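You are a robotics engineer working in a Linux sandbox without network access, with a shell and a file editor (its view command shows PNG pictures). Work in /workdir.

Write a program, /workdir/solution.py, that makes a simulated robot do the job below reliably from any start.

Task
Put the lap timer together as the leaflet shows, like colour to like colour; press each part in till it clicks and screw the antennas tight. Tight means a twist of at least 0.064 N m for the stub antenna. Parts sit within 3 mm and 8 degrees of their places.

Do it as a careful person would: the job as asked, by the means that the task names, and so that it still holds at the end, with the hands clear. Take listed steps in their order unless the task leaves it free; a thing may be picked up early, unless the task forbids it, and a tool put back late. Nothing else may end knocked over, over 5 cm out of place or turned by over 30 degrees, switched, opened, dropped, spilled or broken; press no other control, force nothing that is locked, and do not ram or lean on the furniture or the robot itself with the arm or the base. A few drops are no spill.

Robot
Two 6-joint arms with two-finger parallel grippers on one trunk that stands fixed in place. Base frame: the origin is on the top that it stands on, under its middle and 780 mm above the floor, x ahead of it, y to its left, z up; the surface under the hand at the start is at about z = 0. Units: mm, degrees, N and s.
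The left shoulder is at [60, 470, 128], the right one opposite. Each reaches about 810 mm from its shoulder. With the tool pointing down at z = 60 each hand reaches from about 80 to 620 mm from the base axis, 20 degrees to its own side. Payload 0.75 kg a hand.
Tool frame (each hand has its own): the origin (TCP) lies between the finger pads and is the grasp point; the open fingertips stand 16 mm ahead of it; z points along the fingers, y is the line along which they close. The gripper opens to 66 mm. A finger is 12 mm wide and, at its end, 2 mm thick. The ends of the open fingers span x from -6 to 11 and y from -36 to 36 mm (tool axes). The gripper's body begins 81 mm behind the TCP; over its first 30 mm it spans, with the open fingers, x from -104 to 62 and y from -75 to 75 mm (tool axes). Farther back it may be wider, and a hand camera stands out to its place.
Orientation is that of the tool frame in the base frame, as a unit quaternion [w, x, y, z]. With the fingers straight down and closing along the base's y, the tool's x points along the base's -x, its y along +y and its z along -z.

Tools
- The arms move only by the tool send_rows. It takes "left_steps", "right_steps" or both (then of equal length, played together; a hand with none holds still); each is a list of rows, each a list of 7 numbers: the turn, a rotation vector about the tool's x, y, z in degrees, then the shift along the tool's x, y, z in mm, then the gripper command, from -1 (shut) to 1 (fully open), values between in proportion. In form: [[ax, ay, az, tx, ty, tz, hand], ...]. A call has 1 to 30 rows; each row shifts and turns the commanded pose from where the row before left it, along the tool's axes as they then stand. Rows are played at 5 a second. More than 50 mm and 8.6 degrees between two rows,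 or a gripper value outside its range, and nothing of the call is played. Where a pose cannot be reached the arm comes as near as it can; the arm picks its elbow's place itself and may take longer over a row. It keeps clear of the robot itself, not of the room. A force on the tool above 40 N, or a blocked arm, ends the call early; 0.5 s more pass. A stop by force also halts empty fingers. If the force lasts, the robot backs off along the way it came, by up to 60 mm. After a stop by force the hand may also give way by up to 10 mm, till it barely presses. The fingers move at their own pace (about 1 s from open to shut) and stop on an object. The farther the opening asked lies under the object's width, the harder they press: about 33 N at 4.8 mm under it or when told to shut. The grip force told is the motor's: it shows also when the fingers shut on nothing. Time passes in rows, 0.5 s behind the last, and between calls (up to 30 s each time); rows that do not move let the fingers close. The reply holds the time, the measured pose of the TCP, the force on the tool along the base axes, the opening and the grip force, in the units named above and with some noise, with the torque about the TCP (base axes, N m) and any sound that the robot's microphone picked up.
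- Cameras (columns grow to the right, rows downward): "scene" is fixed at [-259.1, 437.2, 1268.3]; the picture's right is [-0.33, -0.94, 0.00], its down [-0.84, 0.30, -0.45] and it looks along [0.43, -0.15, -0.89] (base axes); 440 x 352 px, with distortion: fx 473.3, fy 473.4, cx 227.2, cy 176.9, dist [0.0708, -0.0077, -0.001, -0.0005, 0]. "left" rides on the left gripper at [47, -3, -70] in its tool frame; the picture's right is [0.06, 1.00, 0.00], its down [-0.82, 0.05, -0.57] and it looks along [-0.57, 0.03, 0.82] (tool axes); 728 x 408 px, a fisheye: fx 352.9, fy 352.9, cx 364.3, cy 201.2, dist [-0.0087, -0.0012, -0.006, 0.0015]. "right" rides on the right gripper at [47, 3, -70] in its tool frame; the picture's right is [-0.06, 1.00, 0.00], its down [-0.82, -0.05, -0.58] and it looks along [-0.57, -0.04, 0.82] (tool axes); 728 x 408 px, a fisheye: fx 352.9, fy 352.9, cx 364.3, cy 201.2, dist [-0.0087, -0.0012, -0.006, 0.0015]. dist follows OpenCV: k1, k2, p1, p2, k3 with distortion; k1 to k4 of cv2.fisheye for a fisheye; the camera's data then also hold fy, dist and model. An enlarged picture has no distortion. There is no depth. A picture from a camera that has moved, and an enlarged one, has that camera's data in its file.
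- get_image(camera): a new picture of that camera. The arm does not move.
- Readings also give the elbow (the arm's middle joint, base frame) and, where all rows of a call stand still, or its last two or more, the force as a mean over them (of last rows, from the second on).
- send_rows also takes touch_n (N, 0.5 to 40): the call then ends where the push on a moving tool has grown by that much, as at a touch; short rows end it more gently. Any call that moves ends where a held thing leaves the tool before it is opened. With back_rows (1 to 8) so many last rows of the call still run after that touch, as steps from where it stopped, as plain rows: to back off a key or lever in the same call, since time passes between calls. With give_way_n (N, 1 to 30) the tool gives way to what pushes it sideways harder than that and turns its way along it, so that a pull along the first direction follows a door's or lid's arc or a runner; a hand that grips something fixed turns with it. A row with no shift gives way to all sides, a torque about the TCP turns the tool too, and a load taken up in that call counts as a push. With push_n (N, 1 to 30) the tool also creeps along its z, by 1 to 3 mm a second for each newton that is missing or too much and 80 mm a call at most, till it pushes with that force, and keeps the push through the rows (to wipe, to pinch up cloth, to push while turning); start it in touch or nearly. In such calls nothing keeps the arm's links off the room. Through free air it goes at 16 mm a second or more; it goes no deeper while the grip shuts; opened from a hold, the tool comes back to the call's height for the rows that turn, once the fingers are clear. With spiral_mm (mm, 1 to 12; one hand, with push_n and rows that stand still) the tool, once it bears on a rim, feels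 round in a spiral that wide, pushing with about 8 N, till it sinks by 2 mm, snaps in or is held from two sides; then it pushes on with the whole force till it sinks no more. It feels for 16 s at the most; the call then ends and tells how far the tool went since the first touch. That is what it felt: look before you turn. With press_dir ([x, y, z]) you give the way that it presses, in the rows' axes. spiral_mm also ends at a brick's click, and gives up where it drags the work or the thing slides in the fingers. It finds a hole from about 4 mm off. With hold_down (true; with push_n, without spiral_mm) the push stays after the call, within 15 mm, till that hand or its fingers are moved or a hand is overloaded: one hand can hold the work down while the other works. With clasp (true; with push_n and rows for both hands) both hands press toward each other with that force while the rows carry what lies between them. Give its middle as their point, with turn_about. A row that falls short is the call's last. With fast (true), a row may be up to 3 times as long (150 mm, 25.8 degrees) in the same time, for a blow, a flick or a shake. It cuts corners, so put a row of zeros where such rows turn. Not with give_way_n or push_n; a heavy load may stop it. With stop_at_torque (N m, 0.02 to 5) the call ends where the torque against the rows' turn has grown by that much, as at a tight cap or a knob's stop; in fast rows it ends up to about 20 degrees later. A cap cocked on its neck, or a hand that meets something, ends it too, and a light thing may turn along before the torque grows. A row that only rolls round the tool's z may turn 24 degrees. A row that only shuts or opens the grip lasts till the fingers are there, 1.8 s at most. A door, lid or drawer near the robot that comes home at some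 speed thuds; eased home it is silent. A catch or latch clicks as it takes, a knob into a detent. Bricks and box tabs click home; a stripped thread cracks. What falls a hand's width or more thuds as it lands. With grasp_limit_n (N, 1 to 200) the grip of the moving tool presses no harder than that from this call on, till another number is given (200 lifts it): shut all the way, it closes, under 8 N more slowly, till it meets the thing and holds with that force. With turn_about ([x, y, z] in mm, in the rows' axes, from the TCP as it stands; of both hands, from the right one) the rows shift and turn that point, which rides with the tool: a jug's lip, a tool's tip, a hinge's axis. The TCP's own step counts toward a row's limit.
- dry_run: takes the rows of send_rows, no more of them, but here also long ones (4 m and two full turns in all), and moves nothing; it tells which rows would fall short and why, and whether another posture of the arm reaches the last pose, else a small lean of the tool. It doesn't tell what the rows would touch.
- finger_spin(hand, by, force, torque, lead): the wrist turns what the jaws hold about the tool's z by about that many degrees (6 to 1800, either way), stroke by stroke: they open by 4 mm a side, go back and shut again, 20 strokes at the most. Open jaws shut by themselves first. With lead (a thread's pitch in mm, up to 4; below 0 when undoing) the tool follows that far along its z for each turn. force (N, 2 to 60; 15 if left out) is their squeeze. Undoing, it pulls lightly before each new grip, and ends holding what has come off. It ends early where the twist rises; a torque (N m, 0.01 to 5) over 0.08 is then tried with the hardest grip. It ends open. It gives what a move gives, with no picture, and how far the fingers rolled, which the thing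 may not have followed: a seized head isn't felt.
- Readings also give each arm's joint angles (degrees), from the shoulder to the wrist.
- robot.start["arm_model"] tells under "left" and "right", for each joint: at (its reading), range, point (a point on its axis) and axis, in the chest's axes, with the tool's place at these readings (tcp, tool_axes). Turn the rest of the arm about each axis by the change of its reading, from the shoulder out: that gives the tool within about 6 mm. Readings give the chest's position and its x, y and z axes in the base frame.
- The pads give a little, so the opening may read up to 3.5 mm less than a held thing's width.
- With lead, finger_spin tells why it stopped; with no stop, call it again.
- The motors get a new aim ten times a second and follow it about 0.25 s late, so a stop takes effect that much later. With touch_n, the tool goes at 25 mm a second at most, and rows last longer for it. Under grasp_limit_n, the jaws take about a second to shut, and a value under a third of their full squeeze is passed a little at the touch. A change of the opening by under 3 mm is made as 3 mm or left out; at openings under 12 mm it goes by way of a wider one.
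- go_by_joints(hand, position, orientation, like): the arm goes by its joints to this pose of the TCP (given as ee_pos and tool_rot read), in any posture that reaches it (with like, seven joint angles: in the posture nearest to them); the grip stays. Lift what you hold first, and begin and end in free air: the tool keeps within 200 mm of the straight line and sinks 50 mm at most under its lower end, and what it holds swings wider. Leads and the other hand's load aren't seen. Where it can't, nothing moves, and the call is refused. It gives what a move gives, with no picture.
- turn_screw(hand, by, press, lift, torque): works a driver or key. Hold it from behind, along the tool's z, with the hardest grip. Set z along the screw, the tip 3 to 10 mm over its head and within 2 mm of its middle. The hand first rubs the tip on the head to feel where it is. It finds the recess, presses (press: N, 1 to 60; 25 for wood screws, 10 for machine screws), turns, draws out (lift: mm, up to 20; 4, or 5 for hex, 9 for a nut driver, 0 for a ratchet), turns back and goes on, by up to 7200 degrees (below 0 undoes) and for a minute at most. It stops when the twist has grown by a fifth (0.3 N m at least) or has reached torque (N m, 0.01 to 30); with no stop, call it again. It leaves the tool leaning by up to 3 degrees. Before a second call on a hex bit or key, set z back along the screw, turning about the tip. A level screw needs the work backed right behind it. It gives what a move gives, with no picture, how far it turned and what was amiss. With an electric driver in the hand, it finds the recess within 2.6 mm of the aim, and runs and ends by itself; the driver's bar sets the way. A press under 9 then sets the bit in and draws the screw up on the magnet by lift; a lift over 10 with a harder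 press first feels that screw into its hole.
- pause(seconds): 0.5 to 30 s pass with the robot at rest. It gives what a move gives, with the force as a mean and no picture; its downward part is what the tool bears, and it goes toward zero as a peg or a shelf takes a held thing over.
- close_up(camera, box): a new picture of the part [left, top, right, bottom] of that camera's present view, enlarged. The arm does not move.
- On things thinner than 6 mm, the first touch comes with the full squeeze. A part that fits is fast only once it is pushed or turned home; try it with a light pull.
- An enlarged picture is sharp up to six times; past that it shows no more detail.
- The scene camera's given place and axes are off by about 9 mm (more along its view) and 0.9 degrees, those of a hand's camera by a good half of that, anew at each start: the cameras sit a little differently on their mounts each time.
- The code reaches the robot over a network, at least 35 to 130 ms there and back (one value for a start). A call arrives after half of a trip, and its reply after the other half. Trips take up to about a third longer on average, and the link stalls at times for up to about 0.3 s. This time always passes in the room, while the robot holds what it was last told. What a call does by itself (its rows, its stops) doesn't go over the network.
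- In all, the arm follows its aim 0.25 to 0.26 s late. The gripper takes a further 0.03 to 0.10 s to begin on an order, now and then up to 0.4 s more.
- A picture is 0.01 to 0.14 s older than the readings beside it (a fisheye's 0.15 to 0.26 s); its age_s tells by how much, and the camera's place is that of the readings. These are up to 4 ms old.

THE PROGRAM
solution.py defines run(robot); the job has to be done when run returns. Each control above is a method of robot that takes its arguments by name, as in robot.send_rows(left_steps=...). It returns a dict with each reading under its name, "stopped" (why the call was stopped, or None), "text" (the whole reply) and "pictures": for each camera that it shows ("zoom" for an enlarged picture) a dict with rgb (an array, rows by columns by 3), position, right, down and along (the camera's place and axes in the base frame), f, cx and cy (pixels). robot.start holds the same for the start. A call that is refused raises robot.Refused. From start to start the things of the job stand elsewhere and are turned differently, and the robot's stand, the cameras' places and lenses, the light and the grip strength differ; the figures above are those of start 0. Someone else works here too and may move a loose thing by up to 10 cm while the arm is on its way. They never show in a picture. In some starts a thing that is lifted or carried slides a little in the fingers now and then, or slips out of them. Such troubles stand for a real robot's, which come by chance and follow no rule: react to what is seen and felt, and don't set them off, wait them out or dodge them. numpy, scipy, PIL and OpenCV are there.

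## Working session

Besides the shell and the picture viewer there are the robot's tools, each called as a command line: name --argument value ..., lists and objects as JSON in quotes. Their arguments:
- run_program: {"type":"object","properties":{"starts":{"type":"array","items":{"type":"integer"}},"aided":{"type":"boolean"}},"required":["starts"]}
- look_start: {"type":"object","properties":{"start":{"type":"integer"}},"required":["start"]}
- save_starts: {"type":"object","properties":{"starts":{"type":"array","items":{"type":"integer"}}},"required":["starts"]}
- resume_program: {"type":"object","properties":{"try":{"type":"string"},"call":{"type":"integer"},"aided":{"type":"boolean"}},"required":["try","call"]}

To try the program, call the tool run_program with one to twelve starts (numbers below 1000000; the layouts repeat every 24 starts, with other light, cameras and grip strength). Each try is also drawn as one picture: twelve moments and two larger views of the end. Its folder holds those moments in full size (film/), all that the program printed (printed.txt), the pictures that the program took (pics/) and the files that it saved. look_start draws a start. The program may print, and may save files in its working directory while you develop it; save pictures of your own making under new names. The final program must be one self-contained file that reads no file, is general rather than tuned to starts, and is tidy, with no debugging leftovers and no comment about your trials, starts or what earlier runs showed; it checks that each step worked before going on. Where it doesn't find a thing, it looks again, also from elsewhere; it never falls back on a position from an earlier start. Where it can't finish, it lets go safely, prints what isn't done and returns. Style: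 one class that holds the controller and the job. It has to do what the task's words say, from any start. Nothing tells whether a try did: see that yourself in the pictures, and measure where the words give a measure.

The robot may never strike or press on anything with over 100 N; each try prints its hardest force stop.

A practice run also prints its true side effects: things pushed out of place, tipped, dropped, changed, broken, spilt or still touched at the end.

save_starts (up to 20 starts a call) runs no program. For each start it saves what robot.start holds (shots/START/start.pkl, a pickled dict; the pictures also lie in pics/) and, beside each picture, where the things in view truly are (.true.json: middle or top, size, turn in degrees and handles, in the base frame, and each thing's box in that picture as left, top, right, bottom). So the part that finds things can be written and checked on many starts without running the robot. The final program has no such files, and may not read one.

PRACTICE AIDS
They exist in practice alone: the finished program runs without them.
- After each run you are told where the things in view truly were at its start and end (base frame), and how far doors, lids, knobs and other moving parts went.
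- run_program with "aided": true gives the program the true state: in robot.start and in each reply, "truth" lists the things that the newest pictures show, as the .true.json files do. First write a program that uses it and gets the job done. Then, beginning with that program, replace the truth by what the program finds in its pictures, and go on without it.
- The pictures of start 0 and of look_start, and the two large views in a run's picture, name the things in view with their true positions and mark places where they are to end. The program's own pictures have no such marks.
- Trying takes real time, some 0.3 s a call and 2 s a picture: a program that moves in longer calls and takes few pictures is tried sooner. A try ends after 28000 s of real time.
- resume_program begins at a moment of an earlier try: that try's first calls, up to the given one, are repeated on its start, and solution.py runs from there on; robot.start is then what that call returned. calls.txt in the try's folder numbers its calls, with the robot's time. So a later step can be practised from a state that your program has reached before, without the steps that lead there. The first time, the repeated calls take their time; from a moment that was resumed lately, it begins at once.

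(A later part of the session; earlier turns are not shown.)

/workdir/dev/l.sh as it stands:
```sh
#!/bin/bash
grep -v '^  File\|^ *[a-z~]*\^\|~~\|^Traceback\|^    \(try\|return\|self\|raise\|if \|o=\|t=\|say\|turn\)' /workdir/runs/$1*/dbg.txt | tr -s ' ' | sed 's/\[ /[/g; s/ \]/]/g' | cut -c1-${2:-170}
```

run_program --starts '[25,26,27,28,29,30,32,33,34,35,37,38]'

```text
start 25: the program ran to its end; ended at 1268 s after 891 calls; force stops 0; side effects: none; picture: runs/034_start25/film.png
truly, at the start (base frame, mm): red receiver card middle [158.0, 64.0, 24.0], turned -92.0 degrees; yellow receiver card middle [160.0, 156.0, 24.0], turned -92.0 degrees; green receiver card middle [156.0, 18.0, 24.0], turned -92.0 degrees; blue receiver card middle [159.0, 110.0, 24.0], turned -92.0 degrees; processor card middle [205.0, 128.0, 24.0], turned -92.0 degrees; round beeper middle [158.0, -29.0, 11.0], turned -13.0 degrees; purple cell middle [446.0, 24.0, 9.0], turned -39.0 degrees; purple cell middle [263.0, 94.0, 22.0], turned -169.0 degrees; timer hood middle [249.0, 506.0, 32.0], turned -93.0 degrees; stub antenna middle [320.0, 152.0, 39.0], turned -92.0 degrees; stub antenna middle [319.0, 106.0, 39.0], turned -92.0 degrees; stub antenna middle [318.0, 60.0, 39.0], turned -92.0 degrees; stub antenna middle [316.0, 14.0, 39.0], turned -92.0 degrees; timer parts rack middle [237.0, 85.0, 10.0], turned -92.0 degrees; timer base middle [297.0, 290.0, 18.0], turned -90.0 degrees; flight battery middle [367.0, -250.0, 19.0], turned -90.0 degrees
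truly, at the end (base frame, mm): red receiver card middle [313.0, 352.0, 32.0], turned -87.0 degrees; yellow receiver card middle [315.0, 314.0, 32.0], turned -89.0 degrees; green receiver card middle [318.0, 276.0, 33.0], turned -87.0 degrees; blue receiver card middle [319.0, 237.0, 34.0], turned -87.0 degrees; processor card middle [280.0, 320.0, 31.0], turned -88.0 degrees; round beeper middle [286.0, 242.0, 23.0], turned 18.0 degrees; purple cell middle [248.0, 253.0, 23.0], turned -87.0 degrees; purple cell middle [244.0, 331.0, 23.0], turned -87.0 degrees; timer hood middle [373.0, 71.0, 66.0], turned -170.0 degrees; stub antenna middle [310.0, 163.0, 38.0], turned -115.0 degrees; stub antenna middle [318.0, 108.0, 39.0], turned -93.0 degrees; stub antenna middle [316.0, 62.0, 39.0], turned -92.0 degrees; stub antenna middle [306.0, 14.0, 40.0], turned -96.0 degrees; spare motor middle [312.0, -453.0, 20.0], turned -35.0 degrees; timer leaflet middle [566.0, 394.0, 133.0], turned -89.0 degrees; spare motor middle [305.0, -497.0, 20.0], turned -110.0 degrees
Trouble: the hood did not go into its place.
Trouble: the hood did not go into its place.
Trouble: the hood did not go into its place.
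Trouble: the hood did not click.
Trouble: the hood did not go into its place.
Trouble: the hood did not go into its place.
Not fitted: hood, antenna, antenna, antenna, antenna.

start 26: the program ran to its end; ended at 1057 s after 719 calls; force stops 0; side effects: none; picture: runs/034_start26/film.png
truly, at the start (base frame, mm): red receiver card middle [184.0, 59.0, 24.0], turned -96.0 degrees; yellow receiver card middle [193.0, 151.0, 24.0], turned -96.0 degrees; green receiver card middle [179.0, 14.0, 24.0], turned -96.0 degrees; blue receiver card middle [188.0, 105.0, 24.0], turned -96.0 degrees; processor card middle [235.0, 120.0, 24.0], turned -96.0 degrees; round beeper middle [228.0, 28.0, 16.0], turned -96.0 degrees; purple cell middle [428.0, 7.0, 9.0], turned -37.0 degrees; purple cell middle [281.0, 25.0, 22.0], turned -96.0 degrees; timer hood middle [272.0, 541.0, 32.0], turned 7.0 degrees; stub antenna middle [352.0, 135.0, 39.0], turned -96.0 degrees; stub antenna middle [347.0, 89.0, 39.0], turned -96.0 degrees; stub antenna middle [343.0, 44.0, 39.0], turned -96.0 degrees; stub antenna middle [338.0, -2.0, 39.0], turned -96.0 degrees; timer parts rack middle [264.0, 75.0, 10.0], turned -96.0 degrees; timer base middle [297.0, 290.0, 18.0], turned -90.0 degrees; timer leaflet middle [529.0, 360.0, 133.0], turned -93.0 degrees
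truly, at the end (base frame, mm): red receiver card middle [305.0, 358.0, 32.0], turned -88.0 degrees; yellow receiver card middle [307.0, 320.0, 32.0], turned -88.0 degrees; green receiver card middle [308.0, 282.0, 32.0], turned -88.0 degrees; blue receiver card middle [310.0, 244.0, 31.0], turned -87.0 degrees; processor card middle [272.0, 327.0, 31.0], turned -88.0 degrees; round beeper middle [278.0, 249.0, 23.0], turned -31.0 degrees; purple cell middle [236.0, 337.0, 23.0], turned -88.0 degrees; purple cell middle [239.0, 260.0, 23.0], turned -88.0 degrees; timer hood middle [273.0, 300.0, 43.0], turned -88.0 degrees; stub antenna middle [349.0, 369.0, 63.0], turned -56.0 degrees; stub antenna middle [351.0, 325.0, 63.0], turned -80.0 degrees; stub antenna middle [352.0, 281.0, 63.0], turned -71.0 degrees; stub antenna middle [354.0, 237.0, 63.0], turned -129.0 degrees; timer leaflet middle [529.0, 360.0, 133.0], turned -93.0 degrees; spare motor middle [311.0, -453.0, 20.0], turned -35.0 degrees; flight battery middle [367.0, -350.0, 19.0], turned -90.0 degrees
The lap timer is put together.

start 27: the program ran to its end; ended at 1061 s after 714 calls; force stops 0; side effects: none; picture: runs/034_start27/film.png
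truly, at the start (base frame, mm): red receiver card middle [193.0, 42.0, 24.0], turned -90.0 degrees; yellow receiver card middle [193.0, 134.0, 24.0], turned -90.0 degrees; green receiver card middle [193.0, -4.0, 24.0], turned -90.0 degrees; blue receiver card middle [193.0, 88.0, 24.0], turned -90.0 degrees; processor card middle [239.0, 107.0, 24.0], turned -90.0 degrees; round beeper middle [173.0, 225.0, 11.0], turned -142.0 degrees; purple cell middle [436.0, 25.0, 9.0], turned 46.0 degrees; purple cell middle [149.0, 311.0, 9.0], turned -76.0 degrees; timer hood middle [327.0, 484.0, 32.0], turned -167.0 degrees; stub antenna middle [353.0, 134.0, 39.0], turned -90.0 degrees; stub antenna middle [353.0, 88.0, 39.0], turned -90.0 degrees; stub antenna middle [353.0, 42.0, 39.0], turned -90.0 degrees; stub antenna middle [353.0, -4.0, 39.0], turned -90.0 degrees; timer parts rack middle [272.0, 65.0, 10.0], turned -90.0 degrees; flight battery middle [367.0, -250.0, 19.0], turned -90.0 degrees; timer base middle [297.0, 290.0, 18.0], turned -90.0 degrees
truly, at the end (base frame, mm): red receiver card middle [306.0, 360.0, 31.0], turned -90.0 degrees; yellow receiver card middle [306.0, 322.0, 32.0], turned -90.0 degrees; green receiver card middle [308.0, 284.0, 32.0], turned -90.0 degrees; blue receiver card middle [308.0, 245.0, 33.0], turned -90.0 degrees; processor card middle [272.0, 329.0, 31.0], turned -90.0 degrees; round beeper middle [275.0, 251.0, 23.0], turned -125.0 degrees; purple cell middle [236.0, 341.0, 23.0], turned -90.0 degrees; purple cell middle [237.0, 263.0, 23.0], turned -89.0 degrees; timer hood middle [272.0, 302.0, 43.0], turned 90.0 degrees; stub antenna middle [350.0, 369.0, 63.0], turned -66.0 degrees; stub antenna middle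 [350.0, 325.0, 63.0], turned -88.0 degrees; stub antenna middle [351.0, 281.0, 63.0], turned -59.0 degrees; stub antenna middle [351.0, 237.0, 63.0], turned -91.0 degrees; spare motor middle [311.0, -453.0, 20.0], turned -35.0 degrees; spare motor middle [305.0, -497.0, 20.0], turned -110.0 degrees; flight battery middle [367.0, -350.0, 19.0], turned -90.0 degrees
The lap timer is put together.

start 28: the program ran to its end; ended at 548 s after 436 calls; force stops 0; side effects: none; picture: runs/034_start28/film.png
truly, at the start (base frame, mm): red receiver card middle [193.0, 42.0, 24.0], turned -90.0 degrees; yellow receiver card middle [193.0, 134.0, 24.0], turned -90.0 degrees; green receiver card middle [193.0, -4.0, 24.0], turned -90.0 degrees; blue receiver card middle [193.0, 88.0, 24.0], turned -90.0 degrees; processor card middle [239.0, 107.0, 24.0], turned -90.0 degrees; round beeper middle [96.0, 246.0, 11.0], turned -158.0 degrees; purple cell middle [399.0, 49.0, 9.0], turned -88.0 degrees; purple cell middle [441.0, -27.0, 9.0], turned -79.0 degrees; timer hood middle [308.0, 504.0, 32.0], turned 24.0 degrees; stub antenna middle [353.0, 134.0, 39.0], turned -90.0 degrees; stub antenna middle [353.0, 88.0, 39.0], turned -90.0 degrees; stub antenna middle [353.0, 42.0, 39.0], turned -90.0 degrees; stub antenna middle [353.0, -4.0, 39.0], turned -90.0 degrees; timer parts rack middle [272.0, 65.0, 10.0], turned -90.0 degrees; flight battery middle [367.0, -250.0, 19.0], turned -90.0 degrees; anticlockwise spare propeller middle [482.0, -191.0, 4.0], turned -90.0 degrees
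truly, at the end (base frame, mm): red receiver card middle [314.0, 349.0, 31.0], turned -91.0 degrees; yellow receiver card middle [312.0, 311.0, 31.0], turned -90.0 degrees; green receiver card middle [312.0, 273.0, 31.0], turned -91.0 degrees; blue receiver card middle [312.0, 235.0, 32.0], turned -90.0 degrees; processor card middle [279.0, 319.0, 31.0], turned -91.0 degrees; round beeper middle [96.0, 246.0, 11.0], turned -158.0 degrees; purple cell middle [399.0, 49.0, 9.0], turned -88.0 degrees; purple cell middle [441.0, -27.0, 9.0], turned -79.0 degrees; timer hood middle [308.0, 504.0, 32.0], turned 24.0 degrees; stub antenna middle [353.0, 135.0, 39.0], turned -91.0 degrees; stub antenna middle [352.0, 89.0, 39.0], turned -91.0 degrees; stub antenna middle [352.0, 43.0, 39.0], turned -91.0 degrees; stub antenna middle [351.0, -3.0, 39.0], turned -91.0 degrees; spare motor middle [311.0, -453.0, 20.0], turned -35.0 degrees; timer leaflet middle [557.0, 376.0, 133.0], turned -97.0 degrees; spare motor middle [305.0, -497.0, 20.0], turned -110.0 degrees
Trouble: the red card did not click.
Trouble: the yellow card did not click.
Trouble: the hand did not get to the beeper.
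Trouble: the hand did not get to the beeper.
Trouble: the hand did not get to the beeper.
Trouble: the hand did not get to the beeper.
Trouble: the hand did not get to the beeper.
Trouble: the hand did not get to the beeper.
Not fitted: beeper, cell, cell, hood, antenna, antenna, antenna, antenna.

start 29: the program ran to its end; ended at 494 s after 353 calls; force stops 6, the hardest at 50 N; side effects: none; picture: runs/034_start29/film.png
truly, at the start (base frame, mm): red receiver card middle [243.0, 60.0, 24.0], turned -94.0 degrees; yellow receiver card middle [250.0, 152.0, 24.0], turned -94.0 degrees; green receiver card middle [240.0, 15.0, 24.0], turned -94.0 degrees; blue receiver card middle [247.0, 106.0, 24.0], turned -94.0 degrees; processor card middle [293.0, 122.0, 24.0], turned -94.0 degrees; round beeper middle [222.0, 279.0, 11.0], turned 138.0 degrees; purple cell middle [438.0, 0.0, 9.0], turned 72.0 degrees; purple cell middle [199.0, 160.0, 9.0], turned 62.0 degrees; timer hood middle [285.0, 488.0, 32.0], turned 145.0 degrees; stub antenna middle [409.0, 141.0, 39.0], turned -94.0 degrees; stub antenna middle [406.0, 95.0, 39.0], turned -94.0 degrees; stub antenna middle [403.0, 49.0, 39.0], turned -94.0 degrees; stub antenna middle [400.0, 3.0, 39.0], turned -94.0 degrees; timer parts rack middle [323.0, 78.0, 10.0], turned -94.0 degrees; timer base middle [347.0, 290.0, 18.0], turned -90.0 degrees; timer leaflet middle [590.0, 302.0, 133.0], turned -87.0 degrees
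truly, at the end (base frame, mm): red receiver card middle [366.0, 348.0, 31.0], turned -90.0 degrees; yellow receiver card middle [364.0, 310.0, 31.0], turned -91.0 degrees; green receiver card middle [364.0, 272.0, 31.0], turned -92.0 degrees; blue receiver card middle [362.0, 234.0, 31.0], turned -91.0 degrees; processor card middle [330.0, 319.0, 31.0], turned -91.0 degrees; round beeper middle [331.0, 241.0, 23.0], turned 170.0 degrees; purple cell middle [438.0, 0.0, 9.0], turned 72.0 degrees; purple cell middle [295.0, 331.0, 23.0], turned -92.0 degrees; timer hood middle [285.0, 488.0, 32.0], turned 145.0 degrees; stub antenna middle [411.0, 139.0, 39.0], turned -94.0 degrees; stub antenna middle [408.0, 92.0, 39.0], turned -94.0 degrees; stub antenna middle [405.0, 46.0, 39.0], turned -94.0 degrees; stub antenna middle [389.0, -10.0, 38.0], turned -110.0 degrees; spare motor middle [361.0, -453.0, 20.0], turned -35.0 degrees; spare motor middle [355.0, -497.0, 20.0], turned -110.0 degrees; timer base middle [346.0, 291.0, 18.0], turned -91.0 degrees
Trouble: the arm met something on its way.
Trouble: the arm met something on its way.
Trouble: the arm met something on its way.
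Trouble: the arm met something on its way.
Trouble: the arm met something on its way.
Trouble: the arm met something on its way.
Not fitted: cell, hood, antenna, antenna, antenna, antenna.

start 30: the program ran to its end; ended at 397 s after 262 calls; force stops 1, the hardest at 48 N; side effects: none; picture: runs/034_start30/film.png
truly, at the start (base frame, mm): red receiver card middle [193.0, 42.0, 24.0], turned -90.0 degrees; yellow receiver card middle [193.0, 134.0, 24.0], turned -90.0 degrees; green receiver card middle [193.0, -4.0, 24.0], turned -90.0 degrees; blue receiver card middle [193.0, 88.0, 24.0], turned -90.0 degrees; processor card middle [238.0, 107.0, 24.0], turned -90.0 degrees; round beeper middle [249.0, 186.0, 11.0], turned -178.0 degrees; purple cell middle [177.0, 202.0, 9.0], turned 113.0 degrees; purple cell middle [147.0, 70.0, 9.0], turned -113.0 degrees; timer hood middle [232.0, 498.0, 32.0], turned 94.0 degrees; stub antenna middle [353.0, 134.0, 39.0], turned -90.0 degrees; stub antenna middle [353.0, 88.0, 39.0], turned -90.0 degrees; stub antenna middle [353.0, 42.0, 39.0], turned -90.0 degrees; stub antenna middle [353.0, -4.0, 39.0], turned -90.0 degrees; charger start key middle [501.0, -473.0, 42.0], slid to -0.0 (shut 0.0, open 2.0); charger mode dial middle [509.0, -534.0, 49.0], turned to 0.0 degrees (shut 0.0, open 270.0); orange battery's plug middle [541.0, -534.0, 66.0], turned -90.0 degrees
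truly, at the end (base frame, mm): red receiver card middle [308.0, 352.0, 32.0], turned -89.0 degrees; yellow receiver card middle [308.0, 314.0, 32.0], turned -91.0 degrees; green receiver card middle [307.0, 276.0, 32.0], turned -89.0 degrees; blue receiver card middle [308.0, 238.0, 32.0], turned -89.0 degrees; processor card middle [274.0, 322.0, 31.0], turned -90.0 degrees; round beeper middle [249.0, 186.0, 11.0], turned -178.0 degrees; purple cell middle [177.0, 202.0, 9.0], turned 113.0 degrees; purple cell middle [147.0, 70.0, 9.0], turned -113.0 degrees; timer hood middle [232.0, 498.0, 32.0], turned 94.0 degrees; stub antenna middle [353.0, 135.0, 39.0], turned -91.0 degrees; stub antenna middle [353.0, 89.0, 39.0], turned -91.0 degrees; stub antenna middle [352.0, 43.0, 39.0], turned -91.0 degrees; stub antenna middle [351.0, -3.0, 39.0], turned -91.0 degrees; spare motor middle [312.0, -453.0, 20.0], turned -35.0 degrees; spare motor middle [305.0, -497.0, 20.0], turned -110.0 degrees; flight battery middle [367.0, -350.0, 19.0], turned -90.0 degrees
truly, parts that move: charger start key slides from 0 (shut) to 2 (open) mm: -0 at the start, -0 to -0 on the way, -0 at the end; charger mode dial turns from 0 (shut) to 270 (open) degrees: 0 at the start, 0 to 0 on the way, 0 at the end
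Trouble: the arm met something on its way.
Trouble: the beeper is not where it was.
Trouble: the beeper is not where it was.
Trouble: the beeper is not where it was.
Trouble: the beeper is not where it was.
Trouble: the beeper is not where it was.
Not fitted: beeper, cell, cell, hood, antenna, antenna, antenna, antenna.

start 32: the program ran to its end; ended at 402 s after 301 calls; force stops 6, the hardest at 49 N; side effects: none; picture: runs/034_start32/film.png
truly, at the start (base frame, mm): red receiver card middle [193.0, 42.0, 24.0], turned -90.0 degrees; yellow receiver card middle [193.0, 134.0, 24.0], turned -90.0 degrees; green receiver card middle [193.0, -4.0, 24.0], turned -90.0 degrees; blue receiver card middle [193.0, 88.0, 24.0], turned -90.0 degrees; processor card middle [239.0, 107.0, 24.0], turned -90.0 degrees; round beeper middle [240.0, 15.0, 16.0], turned -90.0 degrees; purple cell middle [186.0, 178.0, 9.0], turned -175.0 degrees; purple cell middle [152.0, 8.0, 9.0], turned 78.0 degrees; timer hood middle [332.0, 549.0, 32.0], turned 82.0 degrees; stub antenna middle [353.0, 134.0, 39.0], turned -90.0 degrees; stub antenna middle [353.0, 88.0, 39.0], turned -90.0 degrees; stub antenna middle [353.0, 42.0, 39.0], turned -90.0 degrees; stub antenna middle [353.0, -4.0, 39.0], turned -90.0 degrees; timer parts rack middle [272.0, 65.0, 10.0], turned -90.0 degrees; timer base middle [297.0, 290.0, 18.0], turned -90.0 degrees; flight battery middle [367.0, -250.0, 19.0], turned -90.0 degrees
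truly, at the end (base frame, mm): red receiver card middle [313.0, 350.0, 31.0], turned -91.0 degrees; yellow receiver card middle [311.0, 312.0, 31.0], turned -92.0 degrees; green receiver card middle [309.0, 274.0, 31.0], turned -91.0 degrees; blue receiver card middle [309.0, 236.0, 32.0], turned -91.0 degrees; processor card middle [276.0, 321.0, 31.0], turned -92.0 degrees; round beeper middle [277.0, 243.0, 23.0], turned -48.0 degrees; purple cell middle [186.0, 178.0, 9.0], turned -175.0 degrees; purple cell middle [152.0, 8.0, 9.0], turned 78.0 degrees; timer hood middle [332.0, 549.0, 32.0], turned 82.0 degrees; stub antenna middle [345.0, 120.0, 39.0], turned -86.0 degrees; stub antenna middle [349.0, 74.0, 39.0], turned -86.0 degrees; stub antenna middle [353.0, 29.0, 39.0], turned -86.0 degrees; stub antenna middle [356.0, -18.0, 39.0], turned -85.0 degrees; spare motor middle [311.0, -453.0, 20.0], turned -35.0 degrees; spare motor middle [305.0, -497.0, 20.0], turned -110.0 degrees; flight battery middle [367.0, -350.0, 19.0], turned -90.0 degrees
Trouble: the arm met something on its way.
Trouble: the arm met something on its way.
Trouble: the arm met something on its way.
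Trouble: the arm met something on its way.
Trouble: the arm met something on its way.
Trouble: the arm met something on its way.
Not fitted: cell, cell, hood, antenna, antenna, antenna, antenna.

start 33: the program ran to its end; ended at 419 s after 298 calls; force stops 6, the hardest at 45 N; side effects: none; picture: runs/034_start33/film.png
truly, at the start (base frame, mm): red receiver card middle [206.0, 44.0, 24.0], turned -88.0 degrees; yellow receiver card middle [202.0, 136.0, 24.0], turned -88.0 degrees; green receiver card middle [208.0, -2.0, 24.0], turned -88.0 degrees; blue receiver card middle [204.0, 90.0, 24.0], turned -88.0 degrees; processor card middle [249.0, 111.0, 24.0], turned -88.0 degrees; round beeper middle [165.0, 247.0, 11.0], turned 121.0 degrees; purple cell middle [446.0, 8.0, 9.0], turned -175.0 degrees; purple cell middle [355.0, -36.0, 9.0], turned 1.0 degrees; timer hood middle [307.0, 544.0, 32.0], turned -105.0 degrees; stub antenna middle [362.0, 143.0, 39.0], turned -88.0 degrees; stub antenna middle [364.0, 97.0, 39.0], turned -88.0 degrees; stub antenna middle [366.0, 51.0, 39.0], turned -88.0 degrees; stub antenna middle [368.0, 5.0, 39.0], turned -88.0 degrees; timer leaflet middle [526.0, 406.0, 133.0], turned -95.0 degrees; timer parts rack middle [284.0, 71.0, 10.0], turned -88.0 degrees; timer base middle [297.0, 290.0, 18.0], turned -90.0 degrees
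truly, at the end (base frame, mm): red receiver card middle [306.0, 352.0, 32.0], turned -90.0 degrees; yellow receiver card middle [307.0, 314.0, 32.0], turned -90.0 degrees; green receiver card middle [308.0, 276.0, 31.0], turned -90.0 degrees; blue receiver card middle [308.0, 238.0, 31.0], turned -89.0 degrees; processor card middle [272.0, 322.0, 31.0], turned -88.0 degrees; round beeper middle [276.0, 244.0, 23.0], turned 151.0 degrees; purple cell middle [446.0, 8.0, 9.0], turned -175.0 degrees; purple cell middle [355.0, -38.0, 9.0], turned 2.0 degrees; timer hood middle [307.0, 544.0, 32.0], turned -105.0 degrees; stub antenna middle [369.0, 136.0, 39.0], turned -88.0 degrees; stub antenna middle [371.0, 90.0, 39.0], turned -88.0 degrees; stub antenna middle [373.0, 44.0, 39.0], turned -88.0 degrees; stub antenna middle [365.0, 7.0, 40.0], turned -94.0 degrees; timer leaflet middle [526.0, 406.0, 133.0], turned -95.0 degrees; spare motor middle [311.0, -453.0, 20.0], turned -35.0 degrees; spare motor middle [305.0, -497.0, 20.0], turned -110.0 degrees
Trouble: the arm met something on its way.
Trouble: the arm met something on its way.
Trouble: the arm met something on its way.
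Trouble: the arm met something on its way.
Trouble: the arm met something on its way.
Trouble: the arm met something on its way.
Not fitted: cell, cell, hood, antenna, antenna, antenna, antenna.

start 34: the program ran to its end; ended at 384 s after 286 calls; force stops 0; side effects: none; picture: runs/034_start34/film.png
truly, at the start (base frame, mm): red receiver card middle [210.0, 62.0, 24.0], turned -96.0 degrees; yellow receiver card middle [220.0, 154.0, 24.0], turned -96.0 degrees; green receiver card middle [206.0, 17.0, 24.0], turned -96.0 degrees; blue receiver card middle [215.0, 108.0, 24.0], turned -96.0 degrees; processor card middle [262.0, 123.0, 24.0], turned -96.0 degrees; round beeper middle [155.0, 71.0, 11.0], turned -9.0 degrees; purple cell middle [163.0, 259.0, 9.0], turned 156.0 degrees; purple cell middle [307.0, 28.0, 22.0], turned -96.0 degrees; timer hood middle [290.0, 527.0, 32.0], turned -117.0 degrees; stub antenna middle [379.0, 138.0, 39.0], turned -96.0 degrees; stub antenna middle [374.0, 92.0, 39.0], turned -96.0 degrees; stub antenna middle [370.0, 47.0, 39.0], turned -96.0 degrees; stub antenna middle [365.0, 1.0, 39.0], turned -96.0 degrees; timer parts rack middle [291.0, 78.0, 10.0], turned -96.0 degrees; timer base middle [297.0, 290.0, 18.0], turned -90.0 degrees; flight battery middle [367.0, -250.0, 19.0], turned -90.0 degrees
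truly, at the end (base frame, mm): red receiver card middle [307.0, 354.0, 31.0], turned -90.0 degrees; yellow receiver card middle [307.0, 315.0, 32.0], turned -91.0 degrees; green receiver card middle [307.0, 277.0, 32.0], turned -90.0 degrees; blue receiver card middle [306.0, 239.0, 32.0], turned -90.0 degrees; processor card middle [272.0, 324.0, 31.0], turned -91.0 degrees; round beeper middle [122.0, 127.0, 10.0], turned 3.0 degrees; purple cell middle [163.0, 259.0, 9.0], turned 156.0 degrees; purple cell middle [307.0, 29.0, 22.0], turned -96.0 degrees; timer hood middle [290.0, 527.0, 32.0], turned -117.0 degrees; stub antenna middle [379.0, 139.0, 39.0], turned -96.0 degrees; stub antenna middle [374.0, 93.0, 39.0], turned -96.0 degrees; stub antenna middle [369.0, 48.0, 39.0], turned -96.0 degrees; stub antenna middle [364.0, 2.0, 39.0], turned -96.0 degrees; spare motor middle [311.0, -453.0, 20.0], turned -35.0 degrees; flight battery middle [367.0, -350.0, 19.0], turned -90.0 degrees; spare motor middle [305.0, -497.0, 20.0], turned -110.0 degrees
Trouble: the beeper is not where it was.
Trouble: the hand did not get to the beeper.
Trouble: the beeper is not where it was.
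Trouble: the hand did not get to the beeper.
Trouble: the beeper is not where it was.
Trouble: the beeper is not where it was.
Not fitted: beeper, cell, cell, hood, antenna, antenna, antenna, antenna.

start 35: the program ran to its end; ended at 288 s after 201 calls; force stops 0; side effects: none; picture: runs/034_start35/film.png
truly, at the start (base frame, mm): red receiver card middle [222.0, 67.0, 24.0], turned -92.0 degrees; yellow receiver card middle [226.0, 159.0, 24.0], turned -92.0 degrees; green receiver card middle [220.0, 21.0, 24.0], turned -92.0 degrees; blue receiver card middle [224.0, 113.0, 24.0], turned -92.0 degrees; processor card middle [270.0, 130.0, 24.0], turned -92.0 degrees; round beeper middle [170.0, 61.0, 11.0], turned -95.0 degrees; purple cell middle [451.0, 11.0, 9.0], turned -57.0 degrees; purple cell middle [156.0, 208.0, 9.0], turned -58.0 degrees; timer hood middle [313.0, 517.0, 32.0], turned -116.0 degrees; stub antenna middle [386.0, 153.0, 39.0], turned -92.0 degrees; stub antenna middle [384.0, 107.0, 39.0], turned -92.0 degrees; stub antenna middle [382.0, 61.0, 39.0], turned -92.0 degrees; stub antenna middle [380.0, 15.0, 39.0], turned -92.0 degrees; timer parts rack middle [301.0, 87.0, 10.0], turned -92.0 degrees; timer base middle [297.0, 290.0, 18.0], turned -90.0 degrees; flight battery middle [367.0, -250.0, 19.0], turned -90.0 degrees
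truly, at the end (base frame, mm): red receiver card middle [310.0, 351.0, 32.0], turned -90.0 degrees; yellow receiver card middle [309.0, 313.0, 32.0], turned -91.0 degrees; green receiver card middle [307.0, 275.0, 32.0], turned -90.0 degrees; blue receiver card middle [308.0, 237.0, 32.0], turned -90.0 degrees; processor card middle [274.0, 321.0, 31.0], turned -90.0 degrees; round beeper middle [170.0, 61.0, 11.0], turned -95.0 degrees; purple cell middle [451.0, 11.0, 9.0], turned -57.0 degrees; purple cell middle [156.0, 208.0, 9.0], turned -58.0 degrees; timer hood middle [313.0, 517.0, 32.0], turned -116.0 degrees; stub antenna middle [386.0, 153.0, 39.0], turned -93.0 degrees; stub antenna middle [384.0, 107.0, 39.0], turned -93.0 degrees; stub antenna middle [381.0, 61.0, 39.0], turned -93.0 degrees; stub antenna middle [379.0, 15.0, 39.0], turned -93.0 degrees; spare motor middle [311.0, -453.0, 20.0], turned -35.0 degrees; spare motor middle [305.0, -497.0, 20.0], turned -110.0 degrees; flight battery middle [367.0, -350.0, 19.0], turned -90.0 degrees
Trouble: the beeper is not where it was.
Trouble: the beeper is not where it was.
Trouble: the beeper is not where it was.
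Trouble: the beeper is not where it was.
Trouble: the beeper is not where it was.
Trouble: the beeper is not where it was.
Not fitted: beeper, cell, cell, hood, antenna, antenna, antenna, antenna.

start 37: the program ran to its end; ended at 480 s after 353 calls; force stops 6, the hardest at 52 N; side effects: none; picture: runs/034_start37/film.png
truly, at the start (base frame, mm): red receiver card middle [211.0, 52.0, 24.0], turned -89.0 degrees; yellow receiver card middle [210.0, 144.0, 24.0], turned -89.0 degrees; green receiver card middle [212.0, 6.0, 24.0], turned -89.0 degrees; blue receiver card middle [210.0, 98.0, 24.0], turned -89.0 degrees; processor card middle [255.0, 118.0, 24.0], turned -89.0 degrees; round beeper middle [150.0, -13.0, 11.0], turned 143.0 degrees; purple cell middle [401.0, 63.0, 9.0], turned -88.0 degrees; purple cell middle [288.0, 111.0, 22.0], turned 90.0 degrees; timer hood middle [320.0, 479.0, 32.0], turned 160.0 degrees; stub antenna middle [370.0, 147.0, 39.0], turned -89.0 degrees; stub antenna middle [370.0, 101.0, 39.0], turned -89.0 degrees; stub antenna middle [371.0, 55.0, 39.0], turned -89.0 degrees; stub antenna middle [372.0, 9.0, 39.0], turned -89.0 degrees; timer parts rack middle [289.0, 76.0, 10.0], turned -89.0 degrees; timer leaflet middle [556.0, 249.0, 133.0], turned -93.0 degrees; timer base middle [297.0, 290.0, 18.0], turned -90.0 degrees
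truly, at the end (base frame, mm): red receiver card middle [306.0, 353.0, 32.0], turned -91.0 degrees; yellow receiver card middle [306.0, 315.0, 32.0], turned -91.0 degrees; green receiver card middle [306.0, 277.0, 32.0], turned -90.0 degrees; blue receiver card middle [305.0, 239.0, 32.0], turned -90.0 degrees; processor card middle [271.0, 324.0, 31.0], turned -90.0 degrees; round beeper middle [273.0, 246.0, 23.0], turned 128.0 degrees; purple cell middle [413.0, 63.0, 9.0], turned -89.0 degrees; purple cell middle [236.0, 336.0, 23.0], turned -90.0 degrees; timer hood middle [320.0, 479.0, 32.0], turned 160.0 degrees; stub antenna middle [373.0, 144.0, 39.0], turned -89.0 degrees; stub antenna middle [374.0, 98.0, 39.0], turned -89.0 degrees; stub antenna middle [352.0, 63.0, 21.0], turned -119.0 degrees; stub antenna middle [381.0, 3.0, 39.0], turned -89.0 degrees; spare motor middle [311.0, -453.0, 20.0], turned -35.0 degrees; spare motor middle [305.0, -497.0, 20.0], turned -110.0 degrees; flight battery middle [367.0, -350.0, 19.0], turned -90.0 degrees
Trouble: the cell is not where it was.
Trouble: the arm met something on its way.
Trouble: the arm met something on its way.
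Trouble: the arm met something on its way.
Trouble: the arm met something on its way.
Trouble: the arm met something on its way.
Trouble: the arm met something on its way.
Not fitted: cell, hood, antenna, antenna, antenna, antenna.

start 38: the program ran to its end; ended at 1065 s after 717 calls; force stops 0; side effects: none; picture: runs/034_start38/film.png
truly, at the start (base frame, mm): red receiver card middle [193.0, 42.0, 24.0], turned -90.0 degrees; yellow receiver card middle [193.0, 134.0, 24.0], turned -90.0 degrees; green receiver card middle [193.0, -4.0, 24.0], turned -90.0 degrees; blue receiver card middle [193.0, 88.0, 24.0], turned -90.0 degrees; processor card middle [239.0, 107.0, 24.0], turned -90.0 degrees; round beeper middle [147.0, 84.0, 11.0], turned 4.0 degrees; purple cell middle [154.0, 185.0, 9.0], turned 179.0 degrees; purple cell middle [231.0, -44.0, 18.0], turned 93.0 degrees; timer hood middle [397.0, 521.0, 32.0], turned -114.0 degrees; stub antenna middle [353.0, 134.0, 39.0], turned -90.0 degrees; stub antenna middle [353.0, 88.0, 39.0], turned -90.0 degrees; stub antenna middle [353.0, 42.0, 39.0], turned -90.0 degrees; stub antenna middle [353.0, -4.0, 39.0], turned -90.0 degrees; timer parts rack middle [272.0, 65.0, 10.0], turned -90.0 degrees; timer base middle [297.0, 290.0, 18.0], turned -90.0 degrees; flight battery middle [367.0, -250.0, 19.0], turned -90.0 degrees
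truly, at the end (base frame, mm): red receiver card middle [305.0, 355.0, 32.0], turned -91.0 degrees; yellow receiver card middle [305.0, 317.0, 32.0], turned -91.0 degrees; green receiver card middle [304.0, 279.0, 32.0], turned -91.0 degrees; blue receiver card middle [304.0, 241.0, 32.0], turned -90.0 degrees; processor card middle [270.0, 325.0, 31.0], turned -90.0 degrees; round beeper middle [272.0, 247.0, 23.0], turned -40.0 degrees; purple cell middle [234.0, 260.0, 23.0], turned -90.0 degrees; purple cell middle [235.0, 338.0, 23.0], turned -91.0 degrees; timer hood middle [269.0, 298.0, 43.0], turned -90.0 degrees; stub antenna middle [349.0, 364.0, 63.0], turned -61.0 degrees; stub antenna middle [348.0, 320.0, 63.0], turned -60.0 degrees; stub antenna middle [348.0, 276.0, 63.0], turned -108.0 degrees; stub antenna middle [348.0, 232.0, 63.0], turned -75.0 degrees; spare motor middle [311.0, -453.0, 20.0], turned -35.0 degrees; spare motor middle [305.0, -497.0, 20.0], turned -110.0 degrees; flight battery middle [367.0, -350.0, 19.0], turned -90.0 degrees
Trouble: the cell is not where it was.
Trouble: the cell was not found.
The lap timer is put together.
```

```bash
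cd /workdir; grep -h WALL runs/034_*/dbg.txt; for s in 29 32 33 37; do echo "#### $s"; dev/l.sh 034_start$s 190 | awk '/TROUBLE the arm/{if(!d){for(i=n-7;i<n;i++)print b[i]; print; d=1}} {b[n++]=$0}'; done
```

```text
WALL 2801 {'send_rows': 2138, 'close_up': 459} cpu 174 calls 891 pics 187 t 1268.0
WALL 2265 {'send_rows': 1757, 'close_up': 376} cpu 96 calls 719 pics 151 t 1057.0
WALL 2388 {'send_rows': 1904, 'close_up': 357} cpu 99 calls 714 pics 148 t 1061.0
WALL 1125 {'send_rows': 774, 'close_up': 227} cpu 91 calls 436 pics 97 t 548.1
WALL 1002 {'send_rows': 697, 'close_up': 211} cpu 63 calls 353 pics 87 t 493.7
WALL 843 {'send_rows': 535, 'close_up': 186} cpu 78 calls 262 pics 68 t 396.6
WALL 849 {'send_rows': 584, 'close_up': 187} cpu 50 calls 301 pics 77 t 402.2
WALL 883 {'send_rows': 578, 'close_up': 202} cpu 64 calls 298 pics 77 t 419.0
WALL 800 {'send_rows': 516, 'close_up': 197} cpu 59 calls 286 pics 79 t 384.0
WALL 644 {'send_rows': 392, 'close_up': 169} cpu 53 calls 201 pics 59 t 287.5
WALL 1012 {'send_rows': 688, 'close_up': 222} cpu 62 calls 353 pics 90 t 480.3
WALL 2305 {'send_rows': 1776, 'close_up': 391} cpu 103 calls 717 pics 161 t 1064.7
#### 29
 travelled 8s #257 t 358.0 tool [434.7 9.1 84.3 3.9 -6.7 -105.2] F [7.0, -8.96, -0.84] T [-0.09, -0.13, 0.02] w 40.0 elb 252.2
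 p69 seek cell 0.89 [437.1 -0.6 6.8 0.5 3.5 164.4] 0s
 grip cost 203 tool [435.4 -0.7 17.7 3.3 -9. -105.2] open 40 0.6s
 travelled 5s #261 t 363.0 tool [432. 3.9 83. 3.4 -10.2 -105.] F [9.37, -11.37, 5.67] T [0.17, 0.22, 0.0] w 39.8 elb 258.2
 p70 sight 0.90/387 [436.8 -0.1 6.6 0.5 3.4 164.3]
 p71 sight 0.84/521 [436.9 0.8 7.7 0.5 3.7 164.1]
 ! call 269 ['stopped in row 4: the force on the tool passed its limit at 40 N (the readings are from after the stop)']
TROUBLE the arm met something on its way
#### 32
 travelled 4s #232 t 300.7 tool [175. 7. 110.3 -9.6 14.1 -103.4] F [-2.71, 8.25, -1.61] T [-0.08, -0.07, 0.01] w 40.2 elb 271.0
 p59 seek cell 0.95 [151. 3.2 -0.4 2.9 11.4 166.7] 0s
 grip cost 314 tool [152.6 9.7 8.4 -20.6 27.7 75.1] open 40 0.4s
 travelled 7s #235 t 308.0 tool [162.8 37.1 56.7 -21.1 28.2 75.5] F [0.12, -1.14, 3.0] T [0.15, 0.08, -0.15] w 40.2 elb 362.1
 p60 sight 0.98/341 [143.9 7.2 2. 2.2 7. 164.8]
 p61 sight 0.99/417 [145.4 6.7 4.5 2. 5.6 164.3]
 ! call 242 ['stopped in row 3: the force on the tool passed its limit at 40 N (the readings are from after the stop)']
TROUBLE the arm met something on its way
#### 33
 travelled 8s #210 t 293.2 tool [319.6 -35.4 101.5 -17. -0.2 176.2] F [-0.77, 3.22, 0.98] T [0.04, -0.04, -0.02] w 40.2 elb 251.0
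 p59 seek cell 0.96 [349. -42.8 4.8 5.1 -1.9 87.5] 0s
 grip cost 266 tool [348.5 -42.1 15.8 3.4 5.4 177.5] open 40 0.4s
 travelled 5s #214 t 298.1 tool [347.4 -38.8 53.4 5. 3.6 177.5] F [8.92, -13.71, -0.48] T [0.19, 0.05, -0.02] w 40.2 elb 237.1
 p60 sight 0.78/390 [349.9 -43.4 4.5 7.4 0.2 87.2]
 p61 sight 0.90/381 [351.9 -43.5 4.3 5.8 -1.3 87.5]
 ! call 221 ['stopped in row 5: the force on the tool passed its limit at 43 N (the readings are from after the stop)']
TROUBLE the arm met something on its way
#### 37
 grip cost 242 tool [396.3 63.1 20.6 5.6 -6.8 -90.] open 40 0.4s
 travelled 6s #273 t 381.6 tool [387.9 63. 107. 5.7 -7.5 -89.9] F [-0.09, -0.5, 2.79] T [0.11, 0.18, 0.03] w 40.0 elb 301.9
 p73 seek cell 0.82 [400.7 62.3 4.5 1.3 -0.1 1.4] 0s
 grip cost 246 tool [399.2 61. 15.3 7.5 -5.2 -88.5] open 40 0.4s
 travelled 4s #277 t 386.0 tool [397.5 57. 92.9 7.7 -8.2 -88.2] F [3.41, -2.58, 21.12] T [0.15, 0.57, 0.0] w 39.0 elb 293.1
 p74 sight 0.90/349 [401. 63.4 5.6 1.6 -0.1 1.4]
 ! call 279 ['stopped in row 7: the force on the tool passed its limit at 42 N (the readings are from after the stop)']
TROUBLE the arm met something on its way
```

```bash
cd /workdir; for s in 30 35 28; do echo "#### $s"; dev/l.sh 034_start$s 170 | grep 'seek beeper' | head -4;  dev/l.sh 034_start$s 170 | sed -n '/===== beeper/,$p' | head -22; done
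```

```text
#### 30
 p4 seek beeper 0.37 [357.6 244.5 20.5 126.7 0.7 -127.3] 0s
 p4 seek beeper 0.49 [249.2 182.1 11.1 -81.7 60.7 81.3] 0s
 p4 seek beeper 0.63 [264.4 184.1 10.7 -114.4 22.8 115.3] 1s
 p4 seek beeper 0.32 [323.9 338.9 24.1 67.1 70.7 -67.1] 1s
===== beeper #206 p55
 grip cost 292 tool [243.8 192.6 18.7 -8.8 -43.9 -21.4] open 42 1.1s
 ! call 208 ["left hand out of reach, approached as far as the arm can: row 6 (row 6: the arm would meet the robot's body; short by 6.0 mm and 3.0 degrees)"]
 ! call 209 ["left hand out of reach, approached as far as the arm can: row 2 (row 2: the arm would meet the robot's body; short by 15.0 mm and 5.0 degrees)"]
 travelled 6s #209 t 293.8 tool [209.2 220.5 98.6 -6.4 -34.5 -21.6] F [1.2, -5.0, -0.3] T [0.11, 0.03, 0.13] w 41.8 elb 511.1
 p55 seek beeper 0.93 [253.6 180. 2.6 -72.8 63.3 77.9] 0s
 grip cost 642 tool [248.5 202.9 10.1 -44.6 18.9 87.6] open 42 1.3s
 travelled 9s #213 t 303.3 tool [235.2 238.9 56.4 -44.8 19. 88.1] F [1.26, -0.76, 1.31] T [-0.13, 0.07, -0.19] w 41.8 elb 487.9
 p56 sight 0.80/179 [258.8 177.9 9.4 -69.2 62.5 77.9]
 p57 sight 0.71/231 [257.4 178.2 10.3 -69.3 62.7 77.7]
 p58 sight 0.86/279 [257.1 178.3 10.9 -71.2 65.3 75.7]
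 ! call 225 ['stopped in row 3: the force on the tool passed its limit at 48 N (the readings are from after the stop)']
TROUBLE the arm met something on its way
===== beeper #226 p59
 grip cost 499 tool [253. 200. 19.4 -20.5 -44.3 -85.3] open 42 1.3s
 travelled 13s #230 t 328.6 tool [233.1 255.3 79.2 -20.5 -44.4 -84.4] F [1.35, 0.85, 2.56] T [-0.02, 0.06, -0.2] w 41.8 elb 506.0
 p59 seek beeper 0.00 None 0s
TROUBLE the beeper is not where it was
===== beeper #232 p60
 travelled 6s #234 t 335.1 tool [257.7 179.5 192.9 0.4 -0.8 -35.2] F [-3.35, 4.67, -3.01] T [-0.22, -0.11, -0.04] w 65.8 elb 428.2
 p60 base 0.79 487 [280.1 299.1 2.3] lean [2.4 1.1] rise -3.6 
 p60 rack 0.72 653 [271.2 71.3 1.4] lean [2.2 0.7] rise -2.8 
#### 35
 p4 seek beeper 0.84 [206.6 49.5 10.7 -127.5 0.2 126.8] 2s
 p4 seek beeper 0.87 [191. 61.8 10.4 -127. 0.5 126.9] 2s
 p4 seek beeper 0.95 [186.5 50.2 10.6 -127.8 0.7 125.8] 2s
 p4 seek beeper 0.08 [304.2 233.7 31.3 65.1 71.9 -65.1] 2s
===== beeper #162 p47
 grip cost 2853 tool [164.1 54.3 17. -28.7 -44.6 10.7] open 42 1.7s
 ! call 163 ["left hand out of reach, approached as far as the arm can: row 5 (row 5: the arm would meet the robot's body; short by 9.0 mm and 2.0 degrees)"]
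 ! call 164 ["left hand out of reach, approached as far as the arm can: row 2 (row 2: the arm would meet the robot's body; short by 31.0 mm and 5.0 degrees)"]
 travelled 6s #164 t 221.7 tool [195.6 208.7 108.4 -12.8 -23.3 2.] F [-0.2, 0.1, 3.9] T [0.12, 0.02, 0.12] w 41.8 elb 500.0
 p47 seek beeper 0.16 [225.4 274. 25.9 66.4 71.4 -66.2] 1s
TROUBLE the beeper is not where it was
 ! call 166 ["left hand out of reach, approached as far as the arm can: row 1 (row 1: the arm would meet the robot's body; short by 11.0 mm and 0.0 degrees)"]
===== beeper #166 p48
 travelled 4s #167 t 226.4 tool [237.1 50.2 190. -3.9 14.6 -34.5] F [-3.34, 6.32, -2.06] T [-0.17, -0.17, 0.07] w 66.0 elb 309.2
 p48 base 0.76 381 [275.1 298.1 3.3] lean [-1.8 -1.3] rise 1.1 
 p48 rack 0.71 506 [299.6 93.1 1.2] lean [-1.9 -1.3] rise 1.1 
 p48 seek beeper 0.81 [170.4 58.8 -0.4 -0.2 0.1 -0.1] 1s
 grip cost 19 tool [172.6 56.7 25.2 4.5 11.4 -45.] open 42 1.0s
 travelled 4s #169 t 230.6 tool [184.8 43.8 111.8 4.1 11.3 -45.] F [-0.11, -1.09, 2.4] T [0.23, 0.15, -0.02] w 41.8 elb 289.2
 p49 seek beeper 0.90 [183.9 60.4 4.2 -125.3 1.3 127.5] 0s
 grip cost 2229 tool [161.8 64.8 11.3 -28.5 -42.6 10.5] open 42 1.0s
 ! call 173 ["left hand out of reach, approached as far as the arm can: row 5 (row 5: the arm would meet the robot's body; short by 19.0 mm and 5.0 degrees)"]
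 ! call 174 ["left hand out of reach, approached as far as the arm can: row 2 (row 2: the arm would meet the robot's body; short by 33.0 mm and 5.0 degrees)"]
 travelled 9s #174 t 238.5 tool [201.2 171.3 164. -13.3 -21. 9.2] F [0.7, -3.8, 1.6] T [0.19, 0.07, 0.1] w 41.8 elb 485.1
 p50 sight 0.00/0 None
TROUBLE the beeper is not where it was
#### 28
 p4 seek beeper 0.29 [257.4 113.5 24.4 -121.2 12.4 121.] 0s
 p4 seek beeper 0.95 [94.3 238.3 -2.2 0.8 0.6 -0.4] 1s
 p4 seek beeper 0.37 [363.9 66.9 11.1 -0.7 90.1 0.7] 2s
 p4 seek beeper 0.34 [314. 252.5 27.5 0.6 90.7 -0.6] 1s
===== beeper #257 p61
 grip cost 2 tool [94.8 236.9 23.8 0.3 1. -75.4] open 42 1.2s
 ! call 260 ["left hand out of reach, approached as far as the arm can: row 6 (row 6: the arm would meet the robot's body; short by 20.0 mm and 1.0 degrees)"]
 ! call 261 ["left hand out of reach, approached as far as the arm can: row 2 (row 2: the arm would meet the robot's body; short by 21.0 mm and 1.0 degrees)"]
 travelled 11s #261 t 379.5 tool [116.3 233.7 118.5 0.9 -0.1 -75.1] F [2.3, -5.4, 0.2] T [-0.02, 0.02, -0.02] w 41.8 elb 506.0
 p61 seek beeper 0.99 [89.3 235. -3.6 -8.4 3.1 -0.2] 0s
 grip cost 5 tool [91. 237.9 22.2 -9.2 -2.8 -75.] open 42 1.1s
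 travelled 3s #263 t 382.7 tool [93.3 247.4 76.1 -8.8 -3. -75.1] F [1.17, -5.32, -0.03] T [0.17, 0.01, -0.06] w 41.8 elb 531.1
 p62 sight 0.92/156 [92.3 238.6 0.3 -4.3 -0.4 -0.]
 ! call 265 ["left hand out of reach, approached as far as the arm can: row 2 (row 2: the arm would meet the robot's body; short by 8.0 mm and 1.0 degrees)"]
 p63 sight 0.95/157 [92.6 238.3 0. -4. -0.7 -0.]
 ! call 267 ["left hand out of reach, approached as far as the arm can: row 2 (row 2: the arm would meet the robot's body; short by 9.0 mm and 1.0 degrees)"]
 ! call 268 ["left hand out of reach, approached as far as the arm can: row 2 (row 2: the arm would meet the robot's body; short by 9.0 mm and 1.0 degrees)"]
 ! call 269 ["left hand out of reach, approached as far as the arm can: row 2 (row 2: the arm would meet the robot's body; short by 8.0 mm and 1.0 degrees)"]
 ! call 270 ["left hand out of reach, approached as far as the arm can: row 2 (row 2: the arm would meet the robot's body; short by 8.0 mm and 1.0 degrees)"]
 ! call 271 ["left hand out of reach, approached as far as the arm can: row 2 (row 2: the arm would meet the robot's body; short by 7.0 mm and 1.0 degrees)"]
 ! call 272 ["left hand out of reach, approached as far as the arm can: row 2 (row 2: the arm would meet the robot's body; short by 8.0 mm and 1.0 degrees)"]
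 ! call 273 ["left hand out of reach, approached as far as the arm can: row 2 (row 2: the arm would meet the robot's body; short by 8.0 mm and 1.0 degrees)"]
 p64 sight 0.95/158 [92.5 238.7 0.2 -3.7 -0.9 -0.]
 ! call 275 ["left hand out of reach, approached as far as the arm can: row 2 (row 2: the arm would meet the robot's body; short by 9.0 mm and 1.0 degrees)"]
 ! call 276 ["left hand out of reach, approached as far as the arm can: row 2 (row 2: the arm would meet the robot's body; short by 7.0 mm and 1.0 degrees)"]
 ! call 277 ["left hand out of reach, approached as far as the arm can: row 2 (row 2: the arm would meet the robot's body; short by 8.0 mm and 1.0 degrees)"]
```

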